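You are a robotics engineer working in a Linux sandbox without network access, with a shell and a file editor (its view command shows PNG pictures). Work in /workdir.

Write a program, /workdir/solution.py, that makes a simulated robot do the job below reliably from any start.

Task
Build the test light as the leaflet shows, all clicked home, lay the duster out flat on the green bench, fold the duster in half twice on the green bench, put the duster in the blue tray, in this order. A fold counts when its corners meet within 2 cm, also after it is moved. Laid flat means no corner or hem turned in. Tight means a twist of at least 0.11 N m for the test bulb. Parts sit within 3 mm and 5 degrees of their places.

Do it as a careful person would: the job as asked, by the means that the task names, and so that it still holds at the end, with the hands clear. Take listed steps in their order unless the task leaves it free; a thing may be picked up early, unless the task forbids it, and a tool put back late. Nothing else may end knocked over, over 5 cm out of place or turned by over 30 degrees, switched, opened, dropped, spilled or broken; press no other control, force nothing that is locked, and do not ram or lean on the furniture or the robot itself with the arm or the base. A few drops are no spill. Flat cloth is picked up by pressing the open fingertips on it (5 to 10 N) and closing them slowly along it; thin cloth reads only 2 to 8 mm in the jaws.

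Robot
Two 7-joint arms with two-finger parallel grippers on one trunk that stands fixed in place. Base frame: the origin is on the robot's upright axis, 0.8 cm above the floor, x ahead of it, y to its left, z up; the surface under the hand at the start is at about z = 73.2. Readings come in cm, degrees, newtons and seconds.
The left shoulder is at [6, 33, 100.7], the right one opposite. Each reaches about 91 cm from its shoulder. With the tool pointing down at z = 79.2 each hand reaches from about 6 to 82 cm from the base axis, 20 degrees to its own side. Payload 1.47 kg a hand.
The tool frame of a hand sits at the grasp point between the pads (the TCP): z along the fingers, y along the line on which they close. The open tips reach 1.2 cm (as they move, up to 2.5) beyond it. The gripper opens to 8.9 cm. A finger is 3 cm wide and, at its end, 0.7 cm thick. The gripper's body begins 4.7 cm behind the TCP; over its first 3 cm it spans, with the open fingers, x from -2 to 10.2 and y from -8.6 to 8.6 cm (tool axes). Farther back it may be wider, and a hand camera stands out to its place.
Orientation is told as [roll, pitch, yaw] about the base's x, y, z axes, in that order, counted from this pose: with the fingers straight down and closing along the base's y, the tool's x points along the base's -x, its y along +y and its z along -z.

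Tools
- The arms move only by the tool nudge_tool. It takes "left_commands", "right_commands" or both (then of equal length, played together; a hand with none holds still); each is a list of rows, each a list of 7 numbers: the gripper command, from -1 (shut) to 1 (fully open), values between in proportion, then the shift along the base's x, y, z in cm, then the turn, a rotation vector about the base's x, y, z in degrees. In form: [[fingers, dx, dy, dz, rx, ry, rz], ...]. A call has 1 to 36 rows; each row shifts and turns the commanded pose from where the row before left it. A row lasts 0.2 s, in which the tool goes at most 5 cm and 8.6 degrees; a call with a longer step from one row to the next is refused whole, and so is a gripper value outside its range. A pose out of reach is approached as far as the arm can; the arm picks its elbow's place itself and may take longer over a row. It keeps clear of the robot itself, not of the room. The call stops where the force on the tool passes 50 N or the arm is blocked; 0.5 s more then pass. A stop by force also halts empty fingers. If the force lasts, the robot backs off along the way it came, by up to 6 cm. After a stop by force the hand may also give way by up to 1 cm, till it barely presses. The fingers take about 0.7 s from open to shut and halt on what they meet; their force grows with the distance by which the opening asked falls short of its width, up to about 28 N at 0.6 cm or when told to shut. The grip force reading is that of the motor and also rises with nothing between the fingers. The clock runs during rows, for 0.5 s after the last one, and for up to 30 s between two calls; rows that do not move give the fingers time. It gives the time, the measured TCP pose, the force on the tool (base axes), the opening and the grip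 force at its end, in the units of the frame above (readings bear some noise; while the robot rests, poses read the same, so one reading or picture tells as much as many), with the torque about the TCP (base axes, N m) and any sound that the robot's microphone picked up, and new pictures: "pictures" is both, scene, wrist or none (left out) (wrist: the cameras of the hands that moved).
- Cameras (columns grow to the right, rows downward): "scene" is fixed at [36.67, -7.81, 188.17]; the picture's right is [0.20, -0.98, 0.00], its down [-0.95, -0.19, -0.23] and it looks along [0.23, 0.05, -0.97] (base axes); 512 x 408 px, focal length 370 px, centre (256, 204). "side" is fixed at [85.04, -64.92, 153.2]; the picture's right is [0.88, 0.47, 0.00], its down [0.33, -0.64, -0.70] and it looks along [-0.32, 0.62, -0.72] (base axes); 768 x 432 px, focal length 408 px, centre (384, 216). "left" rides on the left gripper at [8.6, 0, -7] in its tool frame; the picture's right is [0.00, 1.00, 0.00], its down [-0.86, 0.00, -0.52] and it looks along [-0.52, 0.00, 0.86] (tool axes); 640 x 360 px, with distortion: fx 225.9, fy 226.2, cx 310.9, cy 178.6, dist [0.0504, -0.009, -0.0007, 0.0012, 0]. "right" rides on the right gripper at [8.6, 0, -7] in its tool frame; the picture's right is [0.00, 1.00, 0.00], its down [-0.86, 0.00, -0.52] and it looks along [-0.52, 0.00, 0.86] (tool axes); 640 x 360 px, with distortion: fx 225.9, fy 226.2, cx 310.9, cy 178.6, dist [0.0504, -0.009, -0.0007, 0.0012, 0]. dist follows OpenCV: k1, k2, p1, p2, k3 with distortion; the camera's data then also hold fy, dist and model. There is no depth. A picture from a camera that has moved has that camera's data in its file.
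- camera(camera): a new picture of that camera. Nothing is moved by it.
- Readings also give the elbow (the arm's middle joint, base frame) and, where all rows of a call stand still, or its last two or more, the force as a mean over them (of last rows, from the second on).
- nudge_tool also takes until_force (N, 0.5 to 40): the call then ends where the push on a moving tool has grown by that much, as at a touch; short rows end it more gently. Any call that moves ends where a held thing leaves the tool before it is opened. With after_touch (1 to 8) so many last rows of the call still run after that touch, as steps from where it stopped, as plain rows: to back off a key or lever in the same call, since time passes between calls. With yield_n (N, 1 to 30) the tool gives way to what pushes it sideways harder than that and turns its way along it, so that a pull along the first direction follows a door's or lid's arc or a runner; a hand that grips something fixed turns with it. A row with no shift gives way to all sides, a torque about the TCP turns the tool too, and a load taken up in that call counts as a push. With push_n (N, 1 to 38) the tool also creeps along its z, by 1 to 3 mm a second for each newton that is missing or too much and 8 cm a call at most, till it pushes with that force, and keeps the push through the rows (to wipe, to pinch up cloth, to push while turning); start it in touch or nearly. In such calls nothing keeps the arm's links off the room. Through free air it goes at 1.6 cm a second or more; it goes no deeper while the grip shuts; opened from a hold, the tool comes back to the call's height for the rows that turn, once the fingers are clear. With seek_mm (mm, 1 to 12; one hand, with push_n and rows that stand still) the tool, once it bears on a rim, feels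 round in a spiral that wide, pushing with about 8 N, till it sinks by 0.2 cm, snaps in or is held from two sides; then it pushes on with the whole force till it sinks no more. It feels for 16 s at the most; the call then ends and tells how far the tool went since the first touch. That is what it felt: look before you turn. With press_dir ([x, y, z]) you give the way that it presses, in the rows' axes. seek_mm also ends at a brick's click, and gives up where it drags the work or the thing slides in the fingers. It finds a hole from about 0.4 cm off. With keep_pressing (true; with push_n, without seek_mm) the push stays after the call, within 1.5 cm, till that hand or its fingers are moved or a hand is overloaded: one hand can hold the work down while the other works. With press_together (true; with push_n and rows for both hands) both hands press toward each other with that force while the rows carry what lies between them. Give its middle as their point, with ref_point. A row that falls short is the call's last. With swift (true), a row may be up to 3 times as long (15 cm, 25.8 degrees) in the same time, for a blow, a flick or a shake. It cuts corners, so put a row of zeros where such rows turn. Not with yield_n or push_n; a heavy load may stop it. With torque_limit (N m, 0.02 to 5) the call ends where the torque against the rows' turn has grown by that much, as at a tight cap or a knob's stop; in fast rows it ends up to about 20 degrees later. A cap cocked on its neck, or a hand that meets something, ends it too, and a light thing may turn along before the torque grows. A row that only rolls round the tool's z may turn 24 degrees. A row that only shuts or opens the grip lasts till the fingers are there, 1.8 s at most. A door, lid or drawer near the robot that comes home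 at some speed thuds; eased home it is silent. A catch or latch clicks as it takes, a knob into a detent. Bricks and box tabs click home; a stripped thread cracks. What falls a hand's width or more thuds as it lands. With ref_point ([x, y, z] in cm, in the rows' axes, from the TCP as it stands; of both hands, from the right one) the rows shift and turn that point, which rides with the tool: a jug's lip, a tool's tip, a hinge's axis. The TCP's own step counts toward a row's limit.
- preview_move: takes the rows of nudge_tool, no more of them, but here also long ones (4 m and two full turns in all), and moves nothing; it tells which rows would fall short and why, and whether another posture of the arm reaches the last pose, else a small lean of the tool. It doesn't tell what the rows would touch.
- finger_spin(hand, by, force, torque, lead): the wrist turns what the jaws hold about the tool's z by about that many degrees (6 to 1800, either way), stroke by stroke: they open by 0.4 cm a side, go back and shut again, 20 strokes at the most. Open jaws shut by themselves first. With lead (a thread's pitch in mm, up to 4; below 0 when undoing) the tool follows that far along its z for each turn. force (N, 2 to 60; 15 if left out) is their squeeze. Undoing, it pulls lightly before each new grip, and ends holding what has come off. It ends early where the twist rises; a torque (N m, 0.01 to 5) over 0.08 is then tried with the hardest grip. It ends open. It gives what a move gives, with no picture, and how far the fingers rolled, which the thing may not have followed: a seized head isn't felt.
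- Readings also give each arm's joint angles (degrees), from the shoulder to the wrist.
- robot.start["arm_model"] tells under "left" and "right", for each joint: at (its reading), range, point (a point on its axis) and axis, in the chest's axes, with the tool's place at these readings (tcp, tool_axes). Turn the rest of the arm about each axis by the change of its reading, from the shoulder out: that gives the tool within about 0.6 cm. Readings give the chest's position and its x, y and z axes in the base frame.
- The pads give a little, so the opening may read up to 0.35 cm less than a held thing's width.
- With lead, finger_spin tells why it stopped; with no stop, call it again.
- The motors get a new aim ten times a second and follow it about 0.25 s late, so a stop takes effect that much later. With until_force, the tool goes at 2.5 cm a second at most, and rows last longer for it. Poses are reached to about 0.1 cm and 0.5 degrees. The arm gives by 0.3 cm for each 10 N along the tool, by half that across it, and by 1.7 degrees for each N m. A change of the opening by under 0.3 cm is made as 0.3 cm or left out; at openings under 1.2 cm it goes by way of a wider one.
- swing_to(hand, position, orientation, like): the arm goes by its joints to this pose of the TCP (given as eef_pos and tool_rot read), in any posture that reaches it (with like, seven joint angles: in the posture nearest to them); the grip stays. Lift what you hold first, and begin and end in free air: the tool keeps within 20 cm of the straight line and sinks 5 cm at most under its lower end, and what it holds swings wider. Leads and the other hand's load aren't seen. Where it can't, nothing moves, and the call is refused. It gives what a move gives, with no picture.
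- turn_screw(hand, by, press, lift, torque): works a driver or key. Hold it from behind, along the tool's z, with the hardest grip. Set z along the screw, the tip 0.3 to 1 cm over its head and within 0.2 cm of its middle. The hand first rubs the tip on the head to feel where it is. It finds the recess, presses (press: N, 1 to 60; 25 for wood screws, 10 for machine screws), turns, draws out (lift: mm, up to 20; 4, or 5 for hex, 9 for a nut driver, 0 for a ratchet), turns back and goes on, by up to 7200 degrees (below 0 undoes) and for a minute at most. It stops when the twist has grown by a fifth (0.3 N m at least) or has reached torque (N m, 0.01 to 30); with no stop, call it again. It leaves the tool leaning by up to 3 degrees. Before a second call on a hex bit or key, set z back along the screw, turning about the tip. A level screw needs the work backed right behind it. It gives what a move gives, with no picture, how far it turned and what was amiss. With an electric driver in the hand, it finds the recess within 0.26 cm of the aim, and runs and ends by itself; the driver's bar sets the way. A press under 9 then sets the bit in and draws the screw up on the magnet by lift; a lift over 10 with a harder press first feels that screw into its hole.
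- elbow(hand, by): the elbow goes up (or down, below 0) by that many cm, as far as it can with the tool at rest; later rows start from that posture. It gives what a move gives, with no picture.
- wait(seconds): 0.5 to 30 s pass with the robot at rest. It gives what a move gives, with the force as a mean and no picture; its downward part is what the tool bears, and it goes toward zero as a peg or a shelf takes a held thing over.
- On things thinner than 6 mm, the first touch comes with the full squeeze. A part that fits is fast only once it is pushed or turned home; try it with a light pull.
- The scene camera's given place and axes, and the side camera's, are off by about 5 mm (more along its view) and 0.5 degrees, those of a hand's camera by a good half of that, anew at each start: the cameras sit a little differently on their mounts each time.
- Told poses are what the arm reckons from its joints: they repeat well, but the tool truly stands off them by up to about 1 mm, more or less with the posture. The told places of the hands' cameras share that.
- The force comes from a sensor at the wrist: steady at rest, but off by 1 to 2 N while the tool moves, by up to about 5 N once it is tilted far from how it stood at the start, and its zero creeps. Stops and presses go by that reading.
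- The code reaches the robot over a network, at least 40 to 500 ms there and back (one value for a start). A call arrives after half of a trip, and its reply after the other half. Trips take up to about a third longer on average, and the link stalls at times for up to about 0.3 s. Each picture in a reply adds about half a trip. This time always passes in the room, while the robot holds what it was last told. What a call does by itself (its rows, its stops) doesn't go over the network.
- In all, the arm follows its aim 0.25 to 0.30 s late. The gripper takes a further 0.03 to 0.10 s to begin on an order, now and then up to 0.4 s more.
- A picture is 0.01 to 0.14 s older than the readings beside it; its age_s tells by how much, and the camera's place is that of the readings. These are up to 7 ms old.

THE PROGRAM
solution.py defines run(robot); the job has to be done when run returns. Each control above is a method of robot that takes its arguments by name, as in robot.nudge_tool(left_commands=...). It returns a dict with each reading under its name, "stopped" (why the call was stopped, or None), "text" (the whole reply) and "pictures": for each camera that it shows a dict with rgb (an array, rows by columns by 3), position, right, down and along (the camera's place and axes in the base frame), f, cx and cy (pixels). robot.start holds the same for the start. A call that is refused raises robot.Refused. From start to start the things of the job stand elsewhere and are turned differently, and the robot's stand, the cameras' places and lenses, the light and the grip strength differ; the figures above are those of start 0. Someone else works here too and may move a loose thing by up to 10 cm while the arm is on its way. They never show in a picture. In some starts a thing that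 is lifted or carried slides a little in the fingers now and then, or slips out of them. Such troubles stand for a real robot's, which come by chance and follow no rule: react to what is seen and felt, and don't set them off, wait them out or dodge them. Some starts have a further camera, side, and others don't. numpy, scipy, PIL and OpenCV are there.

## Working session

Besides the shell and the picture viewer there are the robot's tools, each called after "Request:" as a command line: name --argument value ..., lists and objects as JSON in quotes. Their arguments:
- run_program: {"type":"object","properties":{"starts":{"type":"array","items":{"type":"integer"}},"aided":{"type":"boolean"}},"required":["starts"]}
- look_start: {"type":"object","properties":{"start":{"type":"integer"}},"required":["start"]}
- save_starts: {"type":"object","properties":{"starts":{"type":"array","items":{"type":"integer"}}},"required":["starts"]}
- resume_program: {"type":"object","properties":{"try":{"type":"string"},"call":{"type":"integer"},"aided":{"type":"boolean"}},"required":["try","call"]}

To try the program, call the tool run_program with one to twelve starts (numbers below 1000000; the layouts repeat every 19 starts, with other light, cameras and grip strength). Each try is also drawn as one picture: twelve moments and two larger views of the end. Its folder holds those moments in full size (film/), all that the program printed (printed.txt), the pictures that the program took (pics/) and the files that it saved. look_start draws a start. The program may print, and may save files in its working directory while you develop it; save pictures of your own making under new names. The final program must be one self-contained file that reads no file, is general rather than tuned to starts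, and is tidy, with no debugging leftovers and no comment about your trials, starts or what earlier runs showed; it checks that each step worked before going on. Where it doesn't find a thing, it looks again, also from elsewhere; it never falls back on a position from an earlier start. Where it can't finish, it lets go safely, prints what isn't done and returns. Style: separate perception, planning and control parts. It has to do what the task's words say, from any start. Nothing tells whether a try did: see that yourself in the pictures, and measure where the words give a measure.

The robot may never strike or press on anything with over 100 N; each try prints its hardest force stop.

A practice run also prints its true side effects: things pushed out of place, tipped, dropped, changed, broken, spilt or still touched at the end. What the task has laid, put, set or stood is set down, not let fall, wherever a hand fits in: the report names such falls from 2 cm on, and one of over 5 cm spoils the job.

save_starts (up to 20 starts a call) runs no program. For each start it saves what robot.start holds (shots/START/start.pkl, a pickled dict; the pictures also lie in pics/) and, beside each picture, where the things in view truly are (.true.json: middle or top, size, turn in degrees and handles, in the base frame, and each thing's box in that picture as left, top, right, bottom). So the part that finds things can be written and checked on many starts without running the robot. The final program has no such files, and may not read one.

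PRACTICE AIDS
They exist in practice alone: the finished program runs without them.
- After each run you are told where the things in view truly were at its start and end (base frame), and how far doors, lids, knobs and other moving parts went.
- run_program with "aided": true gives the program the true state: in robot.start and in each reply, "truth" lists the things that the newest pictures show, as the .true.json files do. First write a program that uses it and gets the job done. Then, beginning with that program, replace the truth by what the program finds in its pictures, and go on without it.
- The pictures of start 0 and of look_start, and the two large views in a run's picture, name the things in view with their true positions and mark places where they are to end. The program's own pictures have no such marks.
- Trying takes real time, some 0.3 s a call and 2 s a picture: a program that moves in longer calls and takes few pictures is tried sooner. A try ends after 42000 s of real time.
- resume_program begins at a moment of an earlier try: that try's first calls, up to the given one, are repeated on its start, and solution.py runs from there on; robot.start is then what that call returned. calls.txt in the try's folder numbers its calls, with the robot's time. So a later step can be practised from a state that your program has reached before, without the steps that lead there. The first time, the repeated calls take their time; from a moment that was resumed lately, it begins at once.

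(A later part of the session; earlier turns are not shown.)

```bash
cd /workdir && python dev/lastp.py 195:231 -18 0; cat src/55_fold.py
```

```text
def cloth_poses(space, hand, tips, attitudes, opening, margin=0.5):
    """The easiest poses that bring the fingertips' lowest edge through the points, or None, and their cost.

    `attitudes` offers an azimuth, a lean and a cost for the whole way.
    Off the surface, the hand leans along its arm where that eases its reach.
    """
    best, lowest, easings = None, np.inf, np.array([0, 8, -8, 16, -16, 26, -26, 38, -38])
    leans = easings[:, None, None] * heading(hand.outward(tips)) * (tips[:, 2:] > 1)
    for azimuth, lean, cost in sorted(attitudes, key=lambda offer: offer[2]):
        if cost >= lowest:
            break
        rotations = np.array([[attitude(azimuth, lean + more) for more in row] for row in leans])
        to_middle = UP * np.abs(rotations[..., 2, :1]) + at_height(lean / max(length(lean), 12), 0)
        poses, chosen = tips_at(tips + PAD_HALF_WIDTH * to_middle, rotations, opening), []
        costs = space.strain(hand, poses.reshape(-1, 4, 4)).reshape(poses.shape[:2]) / 2 + np.abs(easings)[:, None] / 24
        for station in range(len(tips)) if cost + costs.min(0).sum() < lowest else ():
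            choice, effort = space.cheapest(poses[:, station, None], costs[:, station], opening, margin, 1.2, lowest - cost)
            if choice is None:
                break
            chosen, cost = chosen + [poses[choice, station]], cost + effort
        if len(chosen) == len(tips):
            best, lowest = np.array(chosen), cost
    return best, lowest


def plan_tug(space, hand, duster, way, goal):
    """Poses that press on the duster's corner that points that way, and drag it as near to the goal as is clear. Or None."""
    liking = duster.points @ unit(way) + 10 * duster.sharpness
    for _ in range(6):
        index = np.argmax(liking)
        start = duster.points[index] + 1.4 * duster.inward[index]
        liking[length(duster.points - start) < 2.5] = -np.inf
        outward = heading(hand.outward(start))
        attitudes = [(bearing(goal - start) + flip + angle, outward * lean, abs(angle) / 30 + abs(lean) / 8)
                     for flip in (0, 180) for angle in (0, 30, -30, 60, -60, 90) for lean in (0, 12, -12, 24, -24, 36)]
        for share in (1, 0.9, 0.8, 0.6):
            way_along = np.linspace(start, start + share * (goal - start), 6)
            tips = at_height(way_along[[0, *range(6), -1]], [7] + [PRESS_HEIGHT] * 6 + [7])
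            poses, _ = cloth_poses(space, hand, tips, attitudes, TUG_OPENING, margin=0.8)
            if poses is not None and space.clearance(hand.way(poses[1], poses[-2], 1), TUG_OPENING).min() > 0.6:
                return poses[[0, 1, -2, -1]]
    return None


def plan_turn(space, hand, middle, places, angle):
    """Poses that press on the duster and slide it through the places, turning it by the angle on the first leg. Or None."""
    course = [*np.linspace(middle, places[0], 5), *places[1:]]
    tips = at_height([middle, *course, places[-1]], [7] + [PRESS_HEIGHT] * len(course) + [7])
    offers = [tips_at(tips, np.array([attitude(azimuth) for azimuth in azimuths]), TURN_OPENING)
              for azimuths in np.arange(0, 360, 20)[:, None] + np.interp(range(len(tips)), (1, 5), (0, angle))
              if keeps_off_stops(hand, tips, azimuths)]
    choice, _ = space.best(hand, offers, np.zeros(len(offers)), TURN_OPENING, 0.5)
    return None if choice is None else np.delete(offers[choice], (2, 3, 4), 0)


def keeps_off_stops(hand, places, azimuths):
    """Whether the wrist can follow the azimuths through the places without unwinding."""
    return np.ptp(np.round((azimuths - hand.outward(places)) / 360)) == 0


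def easiest(plans):
    return min(filter(None, plans), key=lambda plan: plan.cost, default=None)


@dataclass
class Scoop:
    """How a hand takes a hem that juts over the bench's edge, `aside` of its middle, with the camera `facing` left or right.

    The lower finger dips below the edge, meets the hem and turns it up, so that the fingers take all layers by their faces.
    To spare its arm, the hand may dip with a `roll` to the left, and shut with another roll and less of a `lean`.
    Two hands `toe` the hem the way that it is to fall, or its slack middle may flop back.
    """

    hand: object
    overhang: float
    aside: float
    facing: int
    roll: float
    last_roll: float
    lean: float
    last_lean: float
    toe: float = 0

    OPENINGS, RELEASE = (8.8, 8.8, 8.8, 8.8, 2.6, 1.3, 0, 0), (0, 0, 0, 0, 1.3, 4.2, 4.2)
    LANDING_STYLES = ((18, 30, 0), (32, 30, 0), (11, 30, 0), (14, 24, 0), (14, 24, 12), (14, 24, -12),
                      (11, 18, 0), (32, 18, 0), (11, 18, 12), (11, 18, -12), (7, 12, 0), (4, 6, 0))

    def __post_init__(self):
        self.dip = min(FULL_OPENING * heading(self.lean)[1] - PAD_HALF_WIDTH * abs(heading(self.roll)[1]) - 0.3, 2.3)
        self.cost = ((self.roll ** 2 + self.last_roll ** 2 / 2) / 100 + (25 - self.lean) / 4 + (10 - self.last_lean) / 8
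                     + 12 * (2.3 - self.dip) ** 2)

    def poses(self, hem, along, stations, way_up=1, rolls=(), toe=0):
        """The tool poses for stations: the lower fingertip's run from the hem along the duster, its height, lean and opening."""
        runs, heights, leans, openings = np.transpose(stations)[..., None]
        left, rolls = way_up * heading(bearing(along) + 90), [*rolls] + [self.last_roll] * len(runs)
        rotations = np.array([turn(at_height(-way_up * lean * left, 0)) @ attitude(bearing(self.facing * left) + toe, roll * left)
                              for lean, roll in zip(leans, rolls)])
        across = rotations[:, :, 1] * np.sign(rotations[0, :2, 1] @ along)
        tips = hem + at_height(runs * along + self.aside * left, 0) + heights * UP
        return tips_at(tips + across * openings / 2, rotations, openings)

    def taking(self, hem, along, onward=()):
        """The poses that take the hem and go on through the runs and heights."""
        edge = self.overhang - 0.3
        low = min(self.dip * heading(self.lean)[1], edge) - 0.3
        under = min(edge - low, 0.75)
        runs = -0.8, low, low + under, edge + 0.3, 2.65, 2.9, 3.4, 3.5
        heights = 1.6, -self.dip, min(1.4 * under - self.dip, -1.15), 1.3, 1.3, 1.3, 1.3, 1.4
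        stations = zip(runs, heights, [max(self.last_lean, 0), self.lean, self.lean, 14, *[self.last_lean] * 4], self.OPENINGS)
        onward = [(*station, min(self.last_lean, 0), 0) for station in onward]
        return self.poses(hem, along, [*stations, *onward], rolls=[self.roll] * 4)

    def landing(self, hem, along, way_up, early_lean, lean, roll, toe, approach):
        """The poses that come through the runs and heights, lay the hem down and slip out from under it."""
        runs, heights = (8.3, 4.3, 2.3, 2.1, 0.9, -1.8, -1.1), (8.8, 5, 2.5, 1, 1, 1, 7)
        stations = zip(runs, heights, [0.8 * lean] + [lean] * 5 + [0.7 * lean], self.RELEASE)
        rolls = self.last_roll + np.repeat((0, roll), (len(approach), len(runs)))
        approach = [(*station, early_lean, 0) for station in approach]
        return self.poses(hem, along, [*approach, *stations], way_up, rolls, toe * way_up)

    def landings(self, hem, along, way_up, approach=()):
        """Landings that differ in lean, roll and toe, and their costs. A hem that is to fall to the back can do without toe."""
        styles = [(*style, toe) for style in self.LANDING_STYLES for toe in {self.toe, 0}]
        costs = [(not 0.5 * lean < early < lean) + (30 - lean) ** 2 / 40 + abs(roll) / 12
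                 + (toe != self.toe) * (15 if way_up > 0 else 1) for early, lean, roll, toe in styles]
        return [self.landing(hem, along, way_up, *style, approach) for style in styles], np.array(costs)

    def pressing(self, hem, along):
        """The pose in which the fingertips are about to press on the duster beside its hem."""
        lean = min(self.last_lean, 0)
        return self.poses(hem, along, [(self.overhang + 1.3, PRESS_HEIGHT - 2.2 * heading(lean)[1], lean, TUG_OPENING)])[0]


def keep_apart(scoops):
    """Whether two hands keep clear of each other while they take a hem."""
    lefts, rights = (scoop.taking((0, 0, 0), BACK)[3::4] for scoop in scoops)
    return all(Space(apply(left, GRIPPER_SKIN), np.inf).clearance([right], 0)[0] > 0.5 for left, right in zip(lefts, rights))


@dataclass
class Carry:
    """How the hands take a hem, their way from there, and how they lay the duster down. Each station has a pose for each hand."""

    scoops: list
    taking: np.ndarray
    way: np.ndarray
    landing: np.ndarray
    start: np.ndarray
    hem: np.ndarray
    along: np.ndarray
    way_up: int
    cost: float


class FoldPlanner:
    """Plans the carries that begin at the bench's front edge, where the arms' stands are in the way."""

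    def __init__(self, scene, hands):
        self.scene, self.hands, self.edge, self.spaces = scene, hands, scene.low[0], {}
        for hand in hands:
            self.spaces[hand] = scene.space(more=[hand.stands])
            self.spaces[hand].floor, self.spaces[hand].straight_wrist_cost = -0.25, 4

    def room(self, middle, sides):
        """How far a duster with these sides lies from the nearest obstacle."""
        body = grid(middle - np.divide(sides, 2), middle + np.divide(sides, 2), 1)
        return self.spaces[self.hands[0]].tree.query(at_height(body, 0.5))[0].min()

    def scoops(self, hand, hem, aside=0):
        """The easiest ways for the hand to take a hem whose middle is there: one for each facing and roll."""
        is_far = abs(hem[1] + aside - hand.shoulder[1]) > 50
        ways = itertools.product((1, -1), (0, 10, -10, 17, -17, 24, -24, 30, -30), (25, 20, 17.5, 15), (10, 0, -12))
        offers = [Scoop(hand, self.edge - hem[0], aside, facing, roll, roll * is_far, *leans) for facing, roll, *leans in ways]
        space, takings, found = self.spaces[hand], np.array([offer.taking(at_height(hem, 0), BACK) for offer in offers]), set()
        poses, which = np.unique(takings.reshape(-1, 4, 4), axis=0, return_inverse=True)
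        costs = space.strain(hand, poses)[which.reshape(len(offers), -1)].max(1) + [offer.cost for offer in offers]
        for index in np.argsort(costs)[:np.isfinite(costs).sum()]:
            kind = offers[index].facing, offers[index].roll
            if kind not in found and space.clearance(takings[index], FULL_OPENING).min() > 0.3:
                found.add(kind)
                offers[index].cost = costs[index]
                yield offers[index]

    def best(self, hand, options, costs, opening, roomy=0.6, lowest=np.inf):
        """The cheapest of the options that the hand can follow, and its cost."""
        costs = np.where([keeps_off_stops(hand, poses[:, :3, 3], bearing(poses[:, :3, 0])) for poses in options], costs, np.inf)
        choice, cost = self.spaces[hand].best(hand, options, costs, opening, 0.2, roomy, lowest)
        return (options[0], np.inf) if choice is None else (options[choice], cost)

    def carry(self, scoops, start, along, onward, approach, landings, roomy=0.6):
        """The easiest carry, or None. The runs and heights of `onward` and `approach` lead from the scoops to the landing.

        Each landing offers a place for the hem, the direction in which the duster lies from there, its way up and a cost.
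        """
        start, best = at_height(start, 0), None
        rises = [scoop.taking(start, along, onward) for scoop in scoops]
        effort = sum(self.best(scoop.hand, [rise], scoop.cost, FULL_OPENING)[1] for scoop, rise in zip(scoops, rises))
        for hem, way, way_up, cost in sorted(landings, key=lambda landing: landing[3]):
            paths, cost, lowest = [], cost + effort + 1 - way_up * way @ along, best.cost if best else np.inf
            for scoop, rise in zip(scoops, rises):
                if cost < lowest:
                    falls, costs = scoop.landings(hem, way, way_up, approach)
                    options = [np.concatenate([scoop.hand.way(rise[-1], fall[0], 9, 48)[11:-1:12], fall]) for fall in falls]
                    fall, cost = self.best(scoop.hand, options, cost + costs, Scoop.RELEASE[-1], roomy, lowest)
                    paths.append(np.concatenate([rise, fall[3:]]))
            if cost < lowest:
                legs = np.split(np.stack(paths, 1), [len(Scoop.OPENINGS), -len(Scoop.RELEASE)])
                best = Carry(scoops, *legs, start, hem[:2], way, way_up, cost)
        return best

    def landing(self, carry, offsets):
        """The landing with as much of each hand's offset as keeps it clear."""
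        shares, paths = np.array([1, 0.75, 0.5, 0]), []
        for scoop, offset in zip(carry.scoops, offsets):
            hems = at_height(carry.hem + np.outer(shares, offset), 0)
            options, costs = zip(*(scoop.landings(hem, carry.along, carry.way_up) for hem in hems))
            costs = costs + 20 * (1 - shares[:, None]) * length(offset)
            paths.append(self.best(scoop.hand, np.concatenate(options), costs.ravel(), Scoop.RELEASE[-1])[0])
        return np.stack(paths, 1)

    def putting_back(self, carry):
        """The end of a landing right where the hem was taken, with as much lean as comes easily."""
        paths = []
        for scoop in carry.scoops:
            leans = np.array([scoop.last_lean, 18, 24, 30])
            options = [scoop.landing(carry.start, BACK, 1, lean, lean, 0, 0, ())[3:] for lean in leans]
            paths.append(self.best(scoop.hand, options, (30 - leans) / 6, Scoop.RELEASE[-1])[0])
        return np.stack(paths, 1)

    def first_fold(self, width, overhang):
        """Both hands let the duster hang from its near corners, lay its lower half down and bring their hem back over it."""
        limits = BOARD_SIZE[1] / 2 + width / 2 + 0.8, apply(self.scene.tray, TRAY)[:, 1].min() - width / 2 - 0.8
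        hang, landings, carries = DUSTER_SIDE - GRIP_DEPTH, [], []
        approach = np.array([(0, 2.8), (0, 1.5), (4, -0.8), (8, -3.7), (15.5, -12.5)]) + (-HEM_RUN, hang)
        for way_up, depth, aside in itertools.product((1, -1), (10, 13, 16, 20, 24, 28), (0, -2, 2)):
            middle = np.array([self.edge + depth + way_up, np.mean(limits) + aside])
            if self.room(middle, (width / 2 + 2, width)) > 0.5:
                hem = at_height(middle - way_up * BACK * width / 4, 0)
                landings.append((hem, way_up * BACK, way_up, depth / 8 + abs(aside) + max(self.edge + 8 - hem[0], 0)))
        for inset, y in itertools.product(CORNER_INSETS, np.linspace(*limits, 3)):
            start, cost = (self.edge - overhang, y), 5 * (inset - CORNER_INSETS[0])
            if any(carry and carry.cost < cost + 5 for carry in carries):
                break
            pairs = itertools.product(self.scoops(self.hands[0], start, width / 2 - inset),
                                      self.scoops(self.hands[1], start, CORNER_INSETS[0] - width / 2))
            for pair in itertools.islice(filter(keep_apart, sorted(pairs, key=lambda pair: pair[0].cost + pair[1].cost)), 2):
                pair[0].toe, pair[1].toe = -25, 25
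                offers = [(*landing[:3], landing[3] + cost) for landing in landings]
                carries.append(self.carry(pair, start, BACK, [(7, 4), (12, 10)], approach, offers, roomy=2))
        return easiest(carries)

    def second_fold(self, ends):
        """One hand takes the strip's near end over to its far end. If that is far off, it draws the strip nearer as it rises."""
        back = unit(ends[0] - ends[1])
        scoops = [scoop for hand in self.hands for scoop in itertools.islice(self.scoops(hand, ends[0]), 2)]
        return easiest(self.carry([scoop], ends[0], -back, [(5.4 - pull / 2, 5), (8.5 - pull, 10), (13.7 - pull, 10.5)], [],
                                  [(at_height(ends[1] + max(pull - 2.3, 0) * back, 0), back, -1, pull ** 2 / 30)])
                       for scoop in scoops for pull in (0, 6, 10, 14))

    def stow(self, ends, aside):
        """The hand beside the tray lays the folded duster in it. Turning it over would shift its layers.

        If the hand reaches that far, it brings the lower end in over the far rim, which keeps it from tucking under.
        """
        tray, size, carries = self.scene.tray, DUSTER_SIDE / 2, []
        scoops = itertools.islice(self.scoops(self.hands[0], ends[0], aside), 2)
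        for scoop, (far, cost) in itertools.product(scoops, ((17.5, 0), (size, 6))):
            landings = [(at_height(tray[:2, 3] - (size / 2 - 1.3) * way, TRAY_FLOOR), way, way_up, cost + 8 * (1 - way_up))
                        for way in heading(bearing(tray[:3, 0]) + np.arange(0, 360, 90)) for way_up in (1, -1)]
            carries.append(self.carry([scoop], ends[0], unit(ends[1] - ends[0]), [(5.4, 5), (9, 10), (size, 17)],
                                      [(far, 17), (far, 12), (far / 2 + 4, 11)], landings))
        return easiest(carries)

    def scooping_place(self, plan, size):
        """Where at the front edge the plan is easiest for a duster of that length, even if it lies a little aside."""
        ys = np.arange(0, self.scene.tray[1, 3], 2)
        places = np.stack([np.full_like(ys, self.edge - THICK_OVERHANG - 0.15 + size / 2), ys], 1)
        are_free = [self.room(place, (size, DUSTER_SIDE / 2)) > 0.7 for place in places]
        carries = [is_free and plan(place + np.outer((-size / 2, size / 2), BACK)) for place, is_free in zip(places, are_free)]
        if not any(carries):
            raise NoWay("there is no room to take it by a hem")
        costs = [carry.cost if carry else 50 if is_free else 100 for carry, is_free in zip(carries, are_free)]
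        return places[1 + np.argmin(np.convolve(costs + np.abs(ys - ys.mean()) / 8, (1, 3, 1), "valid"))]
```

View /workdir/m.png

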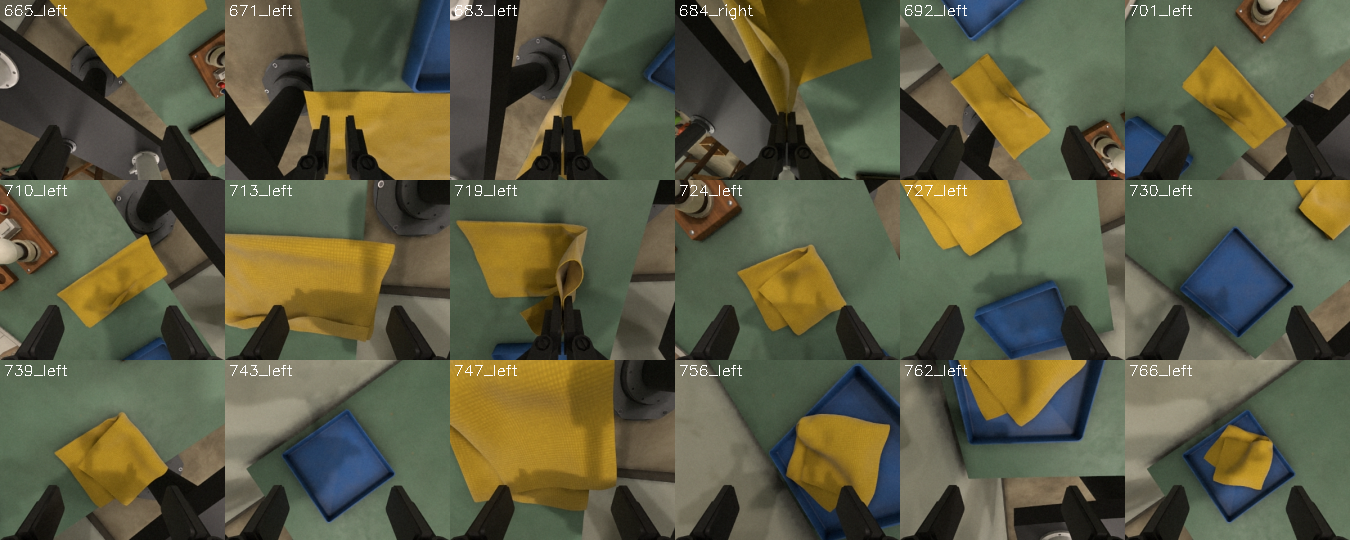

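```bash
cd /workdir && for d in runs/*; do s=${d##*start}; if [ $((s%19)) = 3 ]; then echo -n "$d[$(ls $d | grep -c state)] "; fi; done; echo; cat dev/st.py; cat dev/f2s.py; ls dev; cat dev/trace.py dev/x1.py
```

```text
runs/004_start3[0] runs/059_start3[0] runs/060_start3[1] runs/061_start3[0] runs/063_start3[4] runs/070_start3[7] runs/071_start3[33] runs/120_start3[15] runs/123_start3[17] runs/141_start60[18] runs/158_start79[15] runs/162_start98[15] runs/173_start174[0] runs/180_start193[0] runs/185_start212[0] runs/187_start212[3] runs/195_start231[0] 
import sys; sys.path.insert(0,'dev')
from lib import *
def state(path):
    k=int(path.split('start')[1].split('/')[0]); f='shots/%d/start.pkl'%k
    class R: start=pickle.load(open(f if os.path.exists(f) else 'shots/%d/start.pkl'%(k%19),'rb'))
    c=Workcell(Link(R)); d=pickle.load(open('runs/'+path+'.state','rb'))
    for h,x in zip(c.hands,d['hands']): h.frame,h.mount,h.told_mount,h.is_calibrated,h.asked=x
    S=c.scene=Scene.__new__(Scene); S.low,S.high,S.clutter=d['low'],d['high'],d['clutter']; S.poses={KIT[i]:P for i,P in d['poses'].items()}; S.fitted=[KIT[i] for i in d['fitted']]; S.tray=d['tray']
    return c,S
def ds(c): return '---' if not c else ' '.join('%s%s%d,%d/%d,%d>%d%s'%(s.hand.side[0],'+-'[s.facing<0],s.roll,s.last_roll,s.lean,s.last_lean,round(np.degrees(np.arctan2(p[:2,2]@c.along,-p[2,2]))),'r'*int(abs(abs(np.degrees(np.arcsin(p[:2,2]@heading(bearing(c.along)+90))))-abs(s.last_roll))>5)) for s,p in zip(c.scoops,c.landing[-2]))+' %.0f,%.0f w%.0f c%.0f'%(*c.hem,bearing(c.along),c.cost)
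import glob,re,numpy as np
np.set_printoptions(suppress=True,precision=2,linewidth=200)
rows=[]
for f in sorted(glob.glob('runs/1[6-9][0-9]_start*/log.txt')+glob.glob('runs/2[0-9][0-9]_start*/log.txt')):
    if int(f[5:8]) in (187,) or int(f[5:8])<int(__import__('sys').argv[1]): continue
    L=open(f,errors='ignore').read().splitlines(); i2=[i for i,l in enumerate(L) if re.search(r'look .* f2 ',l)]
    i1=[i for i,l in enumerate(L) if re.search(r'look .* f1 ',l)]
    if not i2 or not i1: continue
    i=i2[0]; j=max(k for k in i1 if k<i); C=np.array(eval(re.search(r'\[\[.*\]\]',L[i])[0])); C1=np.array(eval(re.search(r'\[\[.*\]\]',L[j])[0]))
    seg=' '.join(L[j:i]); plan=re.findall(r'plan (\S+)',seg)[-1]; hem=re.findall(r'hem #\d+ \[.*?\] (\[\[.*?\]\])',seg)[-1]; sc=re.findall(r'scoop #\d+ \w ([\d.]+)',seg)[-1]
    G=float(re.search(r'f2 ([\d.]+)',L[i])[1]); G1=float(re.search(r'f1 ([\d.]+)',L[j])[1]); GE=float(re.search(r'f2 ([\d.]+)',L[i2[-1]])[1])
    rows.append((G1,G,GE,*np.ptp(C,axis=1)))
    if max(G,GE)>1.55: print(f[5:-8].replace('_start',':'),G1,G,GE,plan,sc,hem,(C-C.mean(1,keepdims=True)*[[1],[1],[0]]).round(1).tolist(),np.sign(C[:2].mean(1)))
R=np.array(rows); print(len(R),R.mean(0),np.median(R,0),(R>2).mean(0))
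a1.py
base0.py
c1.py
cal0.py
ch.py
cl0.py
col.py
crops.py
ct.py
d2.py
e1.py
e2.py
e3.py
e3h.py
e4.py
e5.py
e6.py
e7.py
e8.py
ed.py
edge.py
f1tab.py
f2s.py
f2tab.py
fake.py
flip0.py
flip1.py
fold0.py
fold1.py
force.py
held.py
hooks.py
j.py
kin0.py
last2.py
lastp.py
lay.py
lib.py
mid.py
mont.py
pic.py
ps.py
pv.py
reach2.py
res.py
res2.py
res3.py
res4.py
res5.py
res6.py
res7.py
res8.py
res9.py
s0.py
scoop.py
shots.py
st.py
steps.py
steps.txt
strip.py
stw.py
surv.py
sw.py
t1.py
t2.py
t3.py
t_hh.py
t_near.py
tile.py
tops.py
trace.py
v.py
v098.py
v105.py
v110.py
vs.py
w1.py
w2.py
why1.py
why2.py
why3.py
why4.py
why5.py
x1.py
y.py
y1.py
z.py
z2.py
z3.py
z4.py
import traceback
def after(cls,name,fn):
    f=getattr(cls,name)
    def g(self,*a,**k):
        x=f(self,*a,**k)
        try: fn(self,x,*a,**k)
        except Exception as e: log('traceerr',name,repr(e))
        return x
    setattr(cls,name,g)
def tr(p,h):
    t=TRUTH.get(TN[p])
    return '' if t is None else 'true %s t%d'%(apply(inverse(h.frame),t['centre']),t['tilt'])
def ps(p,P): return '%s t%.0f y%.0f'%(p.middle(P),tilt_of(P),bearing(-P[:3,2]) if abs(P[2,2])<.9 else bearing(P[:3,0]))
TAG=['init']
_print=print
def print(*a,**k):
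    _print(*a,**k)
    if 'file' not in k: log('PRINT #%d'%_N[0],*a)
after(Hand,'view',lambda h,v:keep(v,TAG[0],frame=h.frame,side=h.side))
after(Link,'call',lambda L,r,*a,**k:heard(r) and log('   #%d'%_N[0],heard(r)))
after(Workcell,'calibrate',lambda c,x,h,a:log('cal #%d'%_N[0],h.side,(inverse(true_frame(shot_truth(start_id()%19)))@h.frame)[:3,3],(inverse(h.told_mount)@h.mount)[:3,3]))
after(Workcell,'survey',lambda c,x,h,w=False:log('survey #%d v%d'%(_N[0],_V[0]),w,[(p.name[-4:],*p.middle(P)[:2].round().astype(int).tolist()) for p,P in c.scene.poses.items() if p not in c.scene.fitted]))
after(Builder,'inspect',lambda b,x,p:log('inspect #%d v%d'%(_N[0],_V[0]),p.name[-6:],x,ps(p,b.scene.poses[p]),tr(p,b.hand)))
after(TransferPlanner,'step',lambda s,t,h:log(' plan',s.hand.side,t and '%.0f>%.0f w%.1f o%.1f grip%s to %s'%(180-tilt_of(t.start@t.grip),180-tilt_of(t.goal@t.grip),t.width,t.opening,t.grip[:3,3],t.goal[:2,3].round(1))))
after(Builder,'take',lambda b,x,p,t:log(' took #%d'%_N[0],b.hand.opening))
_sd=Builder.set_down
def sd(b,p,place,seat):
    TAG[0]='held'; b.hand.view(); TAG[0]=p.name[-4:]; log(' over #%d v%d'%(_N[0],_V[0]),(b.hand.pose-place)[:3,3],tr(p,b.hand)); n=_N[0]; x=_sd(b,p,place,seat); log(' set',x,_N[0]-n,(b.hand.pose-place)[:3,3],b.hand.force); return x
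Builder.set_down=sd
after(Builder,'latch_holder',lambda b,x,r:log(' latch #%d'%_N[0],x))
after(Builder,'press_home',lambda b,x,p:log(' pressed #%d'%_N[0],np.array(ZS[-3:])-ZS[-4]))
ZS=[]
after(Hand,'touch',lambda h,x,p,*a,**k:ZS.extend([p[2,3],h.pose[2,3]]))
after(Hand,'bear',lambda h,x,*a,**k:ZS.append(h.pose[2,3]))
TW=[]
after(Hand,'nudge',lambda h,x,*a,**k:TW.append(h.twist) if 'twist' in k else 'torque_limit' in k and log(' stroke #%d'%_N[0],x[:30]))
after(Builder,'wring',lambda b,x,*a:(log(' wring #%d'%_N[0],x,np.array(TW[-12:])),TW.clear()))
after(Hand,'bear',lambda h,x,f,*a,**k:f>100 and log('  bear #%d'%_N[0],f,h.force,h.pose[:3,3]))
def save_state(c,name,folder=None):
    pickle.dump(dict(hands=[(h.frame,h.mount,h.told_mount,h.is_calibrated,h.asked) for h in c.hands],parked=[h.side for h in c.parked],low=c.scene.low,high=c.scene.high,clutter=c.scene.clutter,poses={KIT.index(p):P for p,P in c.scene.poses.items()},fitted=[KIT.index(p) for p in c.scene.fitted],sounds=c.link.sounds,tray=c.scene.tray,folder=folder,call=_N[0]),open(name+'.state','wb')); folder or log('STATE',name,'#%d'%_N[0],'t%.0f'%c.link.reading['clock'])
def load_state(robot,path):
    fix_start(robot); c=Workcell(Link(robot)); d=pickle.load(open(path,'rb'))
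    for h,x in zip(c.hands,d['hands']): h.frame,h.mount,h.told_mount,h.is_calibrated,h.asked=x
    c.parked=[h for h in c.hands if h.side in d['parked']]; S=c.scene=Scene.__new__(Scene); S.low,S.high,S.clutter=d['low'],d['high'],d['clutter']; S.poses={KIT[i]:P for i,P in d['poses'].items()}; S.fitted=[KIT[i] for i in d['fitted']]; c.link.sounds+=d['sounds']; S.tray=d.get('tray'); c.folder=d.get('folder'); return c
after(Builder,'fit',lambda b,x,p:save_state(b.cell,p.name.split()[-1]))

def corners(F): return apply(inverse(F),TRUTH['duster']['own_corners'])
def gaps(F):
    C=corners(F); return np.sort([length(a-b) for a,b in itertools.combinations(C,2)])
_TOP=[0]; LAST=[None]
after(Hand,'view',lambda h,v:LAST.__setitem__(0,v))
def looked(f,d):
    v=LAST[0]; n=len(f.folds); half=(24,18,12)[n]; c=f.place if n==0 else d.middle; k=128/half; F=f.hand.frame
    im=v.sample(v.rgb,at_height(grid(c-half,c+half-1/k,1/k),f.level()))[::-1,::-1,::-1].copy(); C=corners(F)
    for i,p in enumerate(C): cv2.circle(im,(int((c[1]+half-p[1])*k),int((c[0]+half-p[0])*k)),2,[(0,0,255),(255,0,0),(0,0,0),(255,255,255)][i],1)
    G=gaps(F); tag='%d #%d f%d %.2f'%(start_id(),_N[0],n,[TRUTH['duster']['lies_open'],G[1],G[-1]][n]); cv2.putText(im,tag,(3,250),0,.5,(255,255,255),1); cv2.imwrite('top%02d.png'%_TOP[0],im); _TOP[0]+=1
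    more=''
    if n: A=d.axes(f.folds[0]); more='%s %s %s'%(np.diff(d.spans(A[0]))[[0,-1],0].round(1),np.diff(d.spans(A[1]))[[0,-1],0].round(1),np.r_[A@(C[:,:2]-d.middle).T,C.T[2:]].round(1).tolist())
    log('look',tag,'v%d'%_V[0],int(is_folded(d,f.folds) if n else is_flat(d,False)),'a%.2f'%(d.area/DUSTER_SIDE**2*2**n),d.middle.round(1),more,*(['oh%.1f/%.1f'%(f.scene.low[0]-d.ends(BACK,0)[0,0],-22.5-np.sort(C[:,0])[1])] if n and d.ends(BACK,0)[0,0]<-22 else []))
    save_state(f.cell,'c%d'%_N[0],{k:v for k,v in f.__dict__.items() if k not in('cell','scene','hand','planner')})
after(Folder,'look',looked)
after(Folder,'__init__',lambda f,x,c:log('folder #%d'%_N[0],f.place,f.scene.tray[:2,3],f.scene.low,f.scene.high))

def after_static(cls,name,fn):
    f=getattr(cls,name)
    def g(*a,**k):
        x=f(*a,**k)
        try: fn(x,*a,**k)
        except Exception as e: log('traceerr',name,repr(e))
        return x
    setattr(cls,name,staticmethod(g))
def near(h,n=1):
    C=corners(h.frame); p=apply(h.pose,[0,0,2.45]); return C[np.argsort(length(C-p))[:n]]
def slid(t,x,st):
    if len(t.hands)>1: log('  at edge #%d'%_N[0],*[near(h)[0].round(1) for h in t.hands],*[h.read('wrist_force')[2] for h in t.hands])
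after(Team,'slide',slid)
def hemlog(x,t,c,w):
    C=corners(t.hands[0].frame); C=C[C[:,2]<4]; C=C[np.argsort(-C[:,1])]
    log('  hem #%d'%_N[0],c.hem.round(),x.round(1).tolist(),'true',(C-at_height(c.hem,0)).round(1).tolist(),*([apply(inverse(h.pose),near(h)[0]).round(1) for h in t.hands] if w>20 else []))
after_static(Folder,'find_hem',hemlog)
def glided(t,x,P,W,step):
    h=t.hands[0]; C=corners(h.frame); p=apply(h.pose,[0,0,2.45])
    if step<1 and len(W)>4: log('  scoop #%d'%_N[0],h.side[0],*[k.opening for k in t.hands],'y%.0f'%p[1],'z',*np.sort(C[:,2])[::-1].round(1)[:(C[:,2]>1).sum()]); cv2.imwrite('shot%03d_scoop.png'%_N[0],cv2.resize(h.view().rgb[60:360,110:510,::-1],(267,200),interpolation=cv2.INTER_AREA))
after(Team,'glide',glided)
def ds(c): return ' '.join('%s%s%d:%d/%d:%d>%d%s'%(s.hand.side[0],'+-'[s.facing<0],s.roll,s.last_roll,s.lean,s.last_lean,round(np.degrees(np.arctan2(p[:2,2]@c.along,-p[2,2]))),'r'*int(abs(abs(np.degrees(np.arcsin(p[:2,2]@heading(bearing(c.along)+90))))-abs(s.last_roll))>5)) for s,p in zip(c.scoops,c.landing[-2]))+' w%.0f c%.0f'%(bearing(c.along),c.cost)
_th=Folder.take_hem
def th(f,t,c): log('  plan',ds(c)); _th(f,t,c)
Folder.take_hem=th
after(Link,'call',lambda L,r,n,**k:n=='nudge_tool' and 'short' in r['text'] and log('   #%d'%_N[0],'SHORT',extra(r)[:300]))
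after(Link,'call',lambda L,r,n,**k:n=='elbow' and log('   elbow #%d'%_N[0],k['hand'][0],np.array(r[k['hand']+'_joint angles']).round().astype(int)))

LIMIT[0]=1300
def shot(f,tag,z=8):
    L=f.cell.link; F=f.hand.frame; c=np.mean([h.pose[:3,3] for h in f.lay.hands],0)-[0,0,z]; ims=[]
    for cam in ('side','left'):
        try: p=L.robot.camera(camera=cam)['pictures'][cam]; _N[0]+=1
        except L.robot.Refused: _N[0]+=1; ims.append(np.zeros((200,200,3),np.uint8)); continue
        v=View(p,inverse(F)@View.told_pose(p)); n=140 if cam=='side' else 330
        ims.append(cv2.resize(cv2.getRectSubPix(v.rgb[...,::-1].copy(),(n,n),tuple(v.project(c)) if cam=='side' else (311,170)),(200,200),interpolation=cv2.INTER_AREA))
    cv2.imwrite('shot%03d_%s.png'%(_N[0],tag),np.hstack(ims))
class Done(Exception): pass
STOP=9
_l=Folder.look
def look(f):
    d=_l(f); G=gaps(f.hand.frame)
    if len(f.folds)>=STOP or f.folds and not is_folded(d,f.folds): raise Done
    return d
Folder.look=look
RESUME=None
def vary(k): pass
def run(robot):
    try:
        vary(start_id())
        if robot.start['clock']>1:
            c=load_state(robot,'/workdir/runs/'+RESUME[start_id()]+'.state'); f=Folder.__new__(Folder); f.cell,f.scene,f.hand=c,c.scene,c.left; f.misses=0; f.is_hem_bent=False; f.__dict__.update(c.folder)
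            f.finish()
        else: c=Workcell(Link(robot)); c.find_bench(); c.use(c.right); Folder(c).finish()
    except Done: pass
    except Exception as e: log('EXC',repr(e),[(f.name,f.lineno) for f in traceback.extract_tb(e.__traceback__) if f.name!='g'][-6:])
QUIT=[True]
_lg=Hand.let_go
def lg(h):
    if QUIT[0]: raise Done
    _lg(h)
Hand.let_go=lg
```

```bash
cd /workdir && python - <<'E'
import cv2,numpy as np
d='runs/195_start231/pics/'
ims=[cv2.imread(d+f+'.png') for f in ('683_left','684_right','692_left','713_left')]
ims[2]=cv2.resize(ims[2][80:300,110:501],(640,360),interpolation=cv2.INTER_CUBIC)
cv2.imwrite('m.png',np.vstack([np.hstack(ims[:2]),np.hstack(ims[2:])]))
E
cat src/30_cloth.py
```

```text
class Outline:
    """The outline of the duster or the tray, seen from above."""

    CELL = 0.125

    def __init__(self, places, patch, seen):
        contour = max(cv2.findContours(patch.astype(np.uint8), cv2.RETR_EXTERNAL, cv2.CHAIN_APPROX_NONE)[0], key=len)[:, 0]
        disc = (length(grid((-2.5, -2.5), (2.5, 2.5), self.CELL)) <= 2.5).astype(np.float32)
        edge = contour[:, 1], contour[:, 0]
        self.points, self.middle, self.area = places[edge], places[patch].mean(0), patch.sum() * self.CELL ** 2
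        self.hidden = self.points[~ndimage.binary_erosion(seen, iterations=4, border_value=1)[edge]]
        sums = cv2.filter2D(at_height(places, 1) * patch[..., None], -1, disc / disc.sum())[edge]
        self.sharpness = 1 - 2 * sums[:, 2]
        self.inward = unit(sums[:, :2] / sums[:, 2:] - self.points)
        self.yaw = cv2.minAreaRect(self.points.astype(np.float32))[2]

    @classmethod
    def find(cls, views, colour, height, low, high):
        """The largest patch of that colour within the rectangle, or None."""
        places = grid(low, high, cls.CELL)
        points = at_height(places, height)
        own = sum(view.sample(view.colours[colour], points) for view in views)
        seen = sum(view.sample(view.unhidden, points) for view in views)
        patches, count = ndimage.label(ndimage.binary_opening(own > 0.5 * seen))
        sizes = np.bincount(patches.ravel())[1:] * cls.CELL ** 2
        if not count or sizes.max() < 40:
            return None
        return cls(places, ndimage.binary_fill_holes(patches == np.argmax(sizes) + 1), seen > 0.5)

    def axes(self, direction=(1, 0)):
        """The direction of the sides that is nearest to the given one, and the one to the left of it."""
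        yaw = self.yaw + 90 * np.round((bearing(direction) - self.yaw) / 90)
        return heading(np.array([yaw, yaw + 90]))

    def corners(self, direction=(1, 0)):
        """The corners as seen along that direction, indexed [behind or ahead, left or right]."""
        diagonals = np.array([[(-1, 1), (-1, -1)], [(1, 1), (1, -1)]]) @ self.axes(direction)
        return self.points[np.argmax(diagonals @ self.points.T, -1)]

    def corner_near(self, place, direction):
        """The corner within 9 cm of the place that points in that direction, or None."""
        near = self.points[length(self.points - place) < 9]
        return near[np.argmax(near @ direction)] if len(near) else None

    def spans(self, direction=(1, 0)):
        """Where the outline begins and ends along that direction, from its middle, in six lanes from left to right."""
        along, across = self.axes(direction) @ (self.points - self.middle).T
        lanes = np.linspace(across.max() - 2.2, across.min() + 2.2, 6)
        return np.array([np.percentile(along[np.abs(across - lane) < 0.5], (25, 75)) for lane in lanes])

    def ends(self, direction, least):
        """The middles of the side behind and of the side ahead. They are `least` apart even if the side behind droops."""
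        behind, ahead = np.median(self.spans(direction), 0)
        return self.middle + np.outer((min(behind, ahead - least), ahead), self.axes(direction)[0])

    def is_seen_in(self, view, colour):
        """Whether the view shows the outline where it was, be it thin or thick there."""
        inside, outside = (np.array([at_height(self.points + self.inward * depth, z) for z in (0, 1.2)]) for depth in (0.7, -0.9))
        wrong = view.sample(view.colours["green"], inside).min(0) + view.sample(view.colours[colour], outside).min(0)
        return wrong.sum() < 0.2 * view.sample(view.unhidden, inside[0]).sum() + 1


def is_flat(duster, allowance):
    """Whether the duster has its full size everywhere and four sharp corners. The allowance is for corners that curl."""
    if duster.area < 0.945 * DUSTER_SIDE ** 2:
        return False
    widths = np.diff([duster.spans(axis) for axis in duster.axes()])
    sharpness = [duster.sharpness[length(duster.points - corner) < 0.6].max() for corner in duster.corners().reshape(4, 2)]
    return widths.min() > 0.955 * DUSTER_SIDE and min(sharpness) > 0.33 - 0.05 * allowance


def is_folded(duster, folds):
    """Whether the duster has the shape that the folds give it; each is the direction in which its crease lies.

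    It may be narrower than that, since a pleat along a crease doesn't part the corners.
    """
    sizes = np.array([DUSTER_SIDE / 2, DUSTER_SIDE / len(folds)])
    if not 0.7 < duster.area / sizes.prod() < 1.2:
        return False
    excess = np.diff([duster.spans(axis) for axis in duster.axes(folds[0])])[..., 0] - sizes[:, None]
    return np.median(excess, 1).min() > -4 and excess.max() < 2
```

View /workdir/m.png

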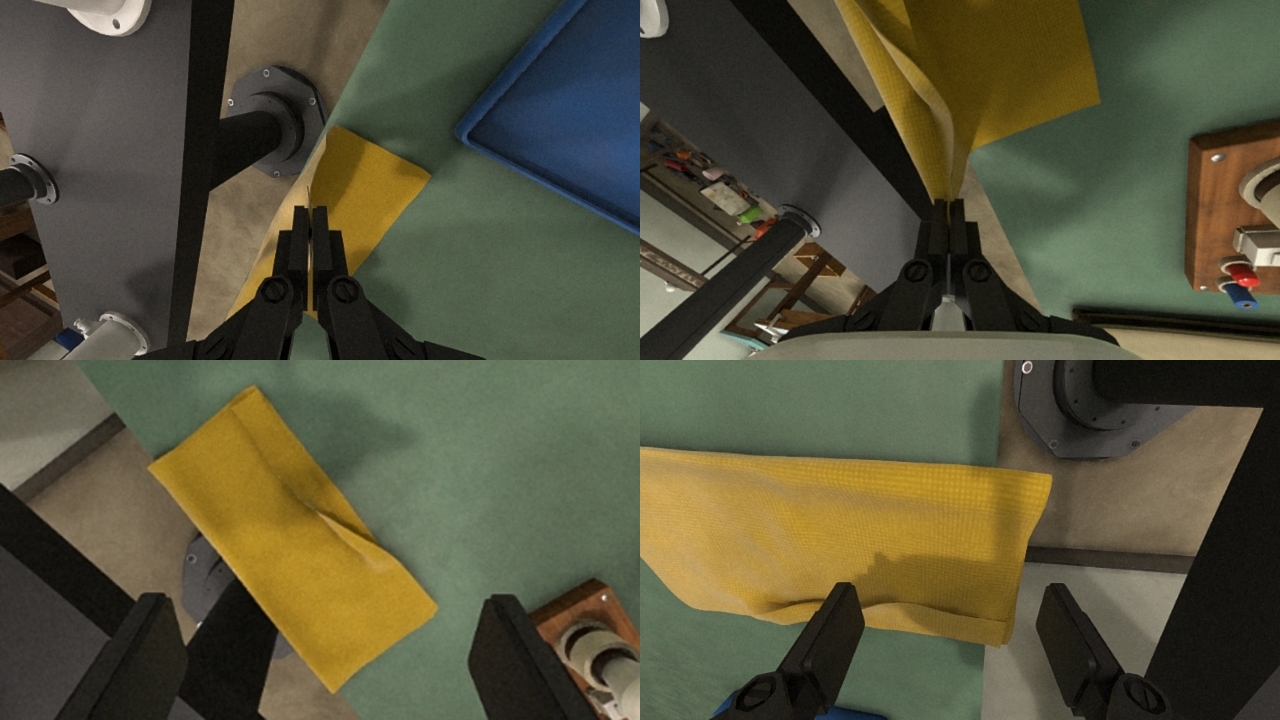

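```bash
cd /workdir && ls runs/187_start212/*.state runs/162_start98/*.state | tr '\n' ' '; grep -h "plan l.* r\|hem #.*true.*\] \[\|look.* f1 " runs/162_start98/log.txt runs/158_start79/log.txt runs/141_start60/log.txt | cut -c1-230; cat dev/f1tab.py; python - <<'E'
import glob,re,collections
R=collections.defaultdict(list)
for f in sorted(glob.glob('runs/1[3-9][0-9]_start*/log.txt')):
    L=open(f,errors='ignore').read().splitlines()
    for i,l in enumerate(L):
        m=re.search(r'plan (l\S+) (r\S+) w(\S+)',l)
        if m:
            g=next((re.search(r'look .* f(\d) ([\d.]+)',k) for k in L[i:] if ' look ' in k),None)
            if g and g[1]=='1': R[(m[3].lstrip('-'),m[1].split('>')[1],m[2].split('>')[1])].append((f[5:8],int(f.split('start')[1].split('/')[0])%19,float(g[2])))
for k,v in sorted(R.items()): print(k,len(v),sorted({x[1] for x in v}),[x for x in v if x[2]>1.5])
E
```

```text
runs/162_start98/bridge.state runs/162_start98/bulb.state runs/162_start98/c565.state runs/162_start98/c577.state runs/162_start98/c586.state runs/162_start98/c612.state runs/162_start98/c624.state runs/162_start98/c638.state runs/162_start98/c652.state runs/162_start98/c672.state runs/162_start98/holder.state runs/162_start98/neon.state runs/162_start98/ring.state runs/162_start98/switch.state runs/162_start98/terminal.state runs/187_start212/c20.state runs/187_start212/c32.state runs/187_start212/c53.state  993   plan l+-10:0/20:10>30 r+0:0/25:10>30 w-180 c8
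1038   hem #605 [-7. 27.] [[-0.4, -0.9], [-0.4, -0.1]] true [[-0.2, 13.2, -0.1], [-0.2, -14.0, -0.1]] [1.1 0.1 0.8] [-1.4 -0.   0.7]
1063 look 98 #612 f1 0.71 v97 1 a0.98 [-14.1  26.2] [13.1 13.4] [27.3 27.5] [[-6.8, -6.2, -6.9, -6.7], [-13.3, 13.7, 13.7, -13.5], [0.2, 0.0, -0.1, -0.1]]
1107 look 98 #624 f1 0.71 v99 1 a0.99 [-10.7  23.9] [13.4 13.2] [27.4 27.6] [[-6.6, -6.2, -6.9, -6.5], [-13.4, 13.7, 13.7, -13.6], [0.1, 0.0, -0.1, -0.2]] oh1.8/1.5
1113   plan l+-10:0/20:10>24 r+0:0/25:10>30 w0 c7
1167   hem #694 [-8. 27.] [[2.2, -0.9], [2.5, -0.2]] true [[1.9, 12.9, -0.0], [2.3, -14.2, -0.0]] [ 0.2 -0.  -0.4] [-0.5 -0.   0. ]
1196 look 79 #702 f1 0.80 v106 1 a0.99 [ 0.7 26.1] [13.3 13.3] [26.9 27.9] [[-7.2, -7.1, -7.2, -6.4], [13.5, -13.5, -13.7, 13.5], [-0.0, 0.2, -0.0, -0.0]]
1235 look 79 #711 f1 0.97 v107 1 a0.99 [-10.3  27.9] [13.2 13.3] [27.1 27.8] [[-7.1, -7.1, -7.2, -6.2], [13.8, -13.3, -13.5, 13.7], [-0.2, 0.1, -0.0, -0.5]] oh1.6/1.5
1065   plan l+-10:0/20:10>30 r+0:0/25:10>30 w-180 c10
1120   hem #604 [-6. 27.] [[0.2, -0.2], [1.6, 0.4]] true [[0.3, 13.6, -0.0], [1.8, -13.7, -0.0]] [ 0.9 -0.   0.7] [-0.6 -0.   0.8]
1150 look 60 #611 f1 0.52 v96 1 a0.98 [-11.7  26.8] [13.3 13.4] [27.  27.4] [[-6.9, -6.8, -7.0, -6.7], [-13.4, 13.7, 14.2, -13.2], [0.1, 0.1, -0.0, -0.0]]
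1186 look 60 #623 f1 0.51 v98 1 a0.99 [-10.4  24.1] [13.4 13.3] [27.2 27.6] [[-6.7, -6.7, -6.8, -6.5], [-13.6, 13.6, 14.1, -13.3], [-0.0, 0.1, -0.0, -0.1]] oh1.6/1.1
1221 look 60 #638 f1 0.51 v102 1 a1.00 [-10.4  23.9] [13.3 13.4] [27.4 27.9] [[-7.1, -6.8, -6.8, -6.9], [-13.5, 13.7, 14.2, -13.2], [-0.0, 0.1, -0.0, -0.1]] oh1.5/1.1
1273 look 60 #650 f1 0.51 v104 1 a0.98 [-10.3  23.8] [13.4 13.3] [27.4 27.3] [[-7.1, -7.0, -7.1, -7.0], [-13.5, 13.5, 13.9, -13.2], [0.1, -0.0, -0.3, -0.0]] oh1.4/1.4
import glob,re,sys,numpy as np
np.set_printoptions(precision=1,suppress=True,linewidth=200)
for pat in sys.argv[1:]:
  for d in sorted(glob.glob('/workdir/runs/%s*'%pat)):
    L=open(d+'/log.txt').read().split('\n'); pin=''
    for l in L:
        if 'pinch[' in l and ',' in l.split('#')[0]:
            pin+=l.split('pinch')[1].split('#')[0]; v=np.array(re.findall(r'-?\d+\.\d',l.split(' al ')[1]),float).reshape(3,4); tops=np.sort(np.argsort(v[0])[:2])
        if ' look ' in l and ' f1 ' in l and pin:
            v=np.array(re.findall(r'-?\d+\.\d',l.split('[[')[1]),float).reshape(2,4); o=[]
            for t in tops:
                b=[i for i in ((t+1)%4,(t-1)%4) if i not in tops][0]; o.append('c%d short %4.1f in %4.1f'%(t,v[0,t]-v[0,b],abs(v[1,b])-abs(v[1,t])))
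            print(d[14:].replace('_start',':'),*o,l.split(' f1 ')[1][:4],pin); pin=''
('0', '12', '30') 5 [13, 16] [('160', 16, 2.03)]
('0', '18', '30') 22 [0, 1, 9, 10, 13, 15, 17, 18] [('141', 15, 5.3), ('141', 18, 5.67), ('148', 15, 2.09), ('150', 15, 2.0)]
('0', '18r', '30') 2 [16] [('176', 16, 27.17)]
('0', '24', '30') 2 [3, 9] [('176', 9, 2.0)]
('0', '24r', '24') 1 [8] []
('0', '24r', '24r') 2 [7] []
('0', '24r', '30') 24 [0, 2, 6, 7, 8, 9, 10, 11, 13, 15, 16, 17, 18] [('165', 13, 1.76), ('171', 16, 1.56)]
('0', '30', '30') 7 [1, 8, 9, 10, 17] [('141', 9, 2.89)]
('180', '30', '12') 3 [5, 7, 8] []
('180', '30', '18') 2 [2, 6] []
('180', '30', '24') 11 [2, 5, 6, 12, 14, 18] [('135', 12, 1.61), ('160', 14, 1.53)]
('180', '30', '24r') 1 [14] []
('180', '30', '30') 28 [1, 3, 4, 5, 6, 7, 11, 12, 14] [('158', 12, 1.67), ('158', 1, 6.86), ('160', 4, 1.58), ('165', 12, 1.81), ('165', 14, 2.02), ('167', 12, 1.55), ('168', 7, 1.77), ('168', 12, 3.07), ('171', 12, 1.78), ('182', 1, 12.08), ('183', 1, 7.48)]
```

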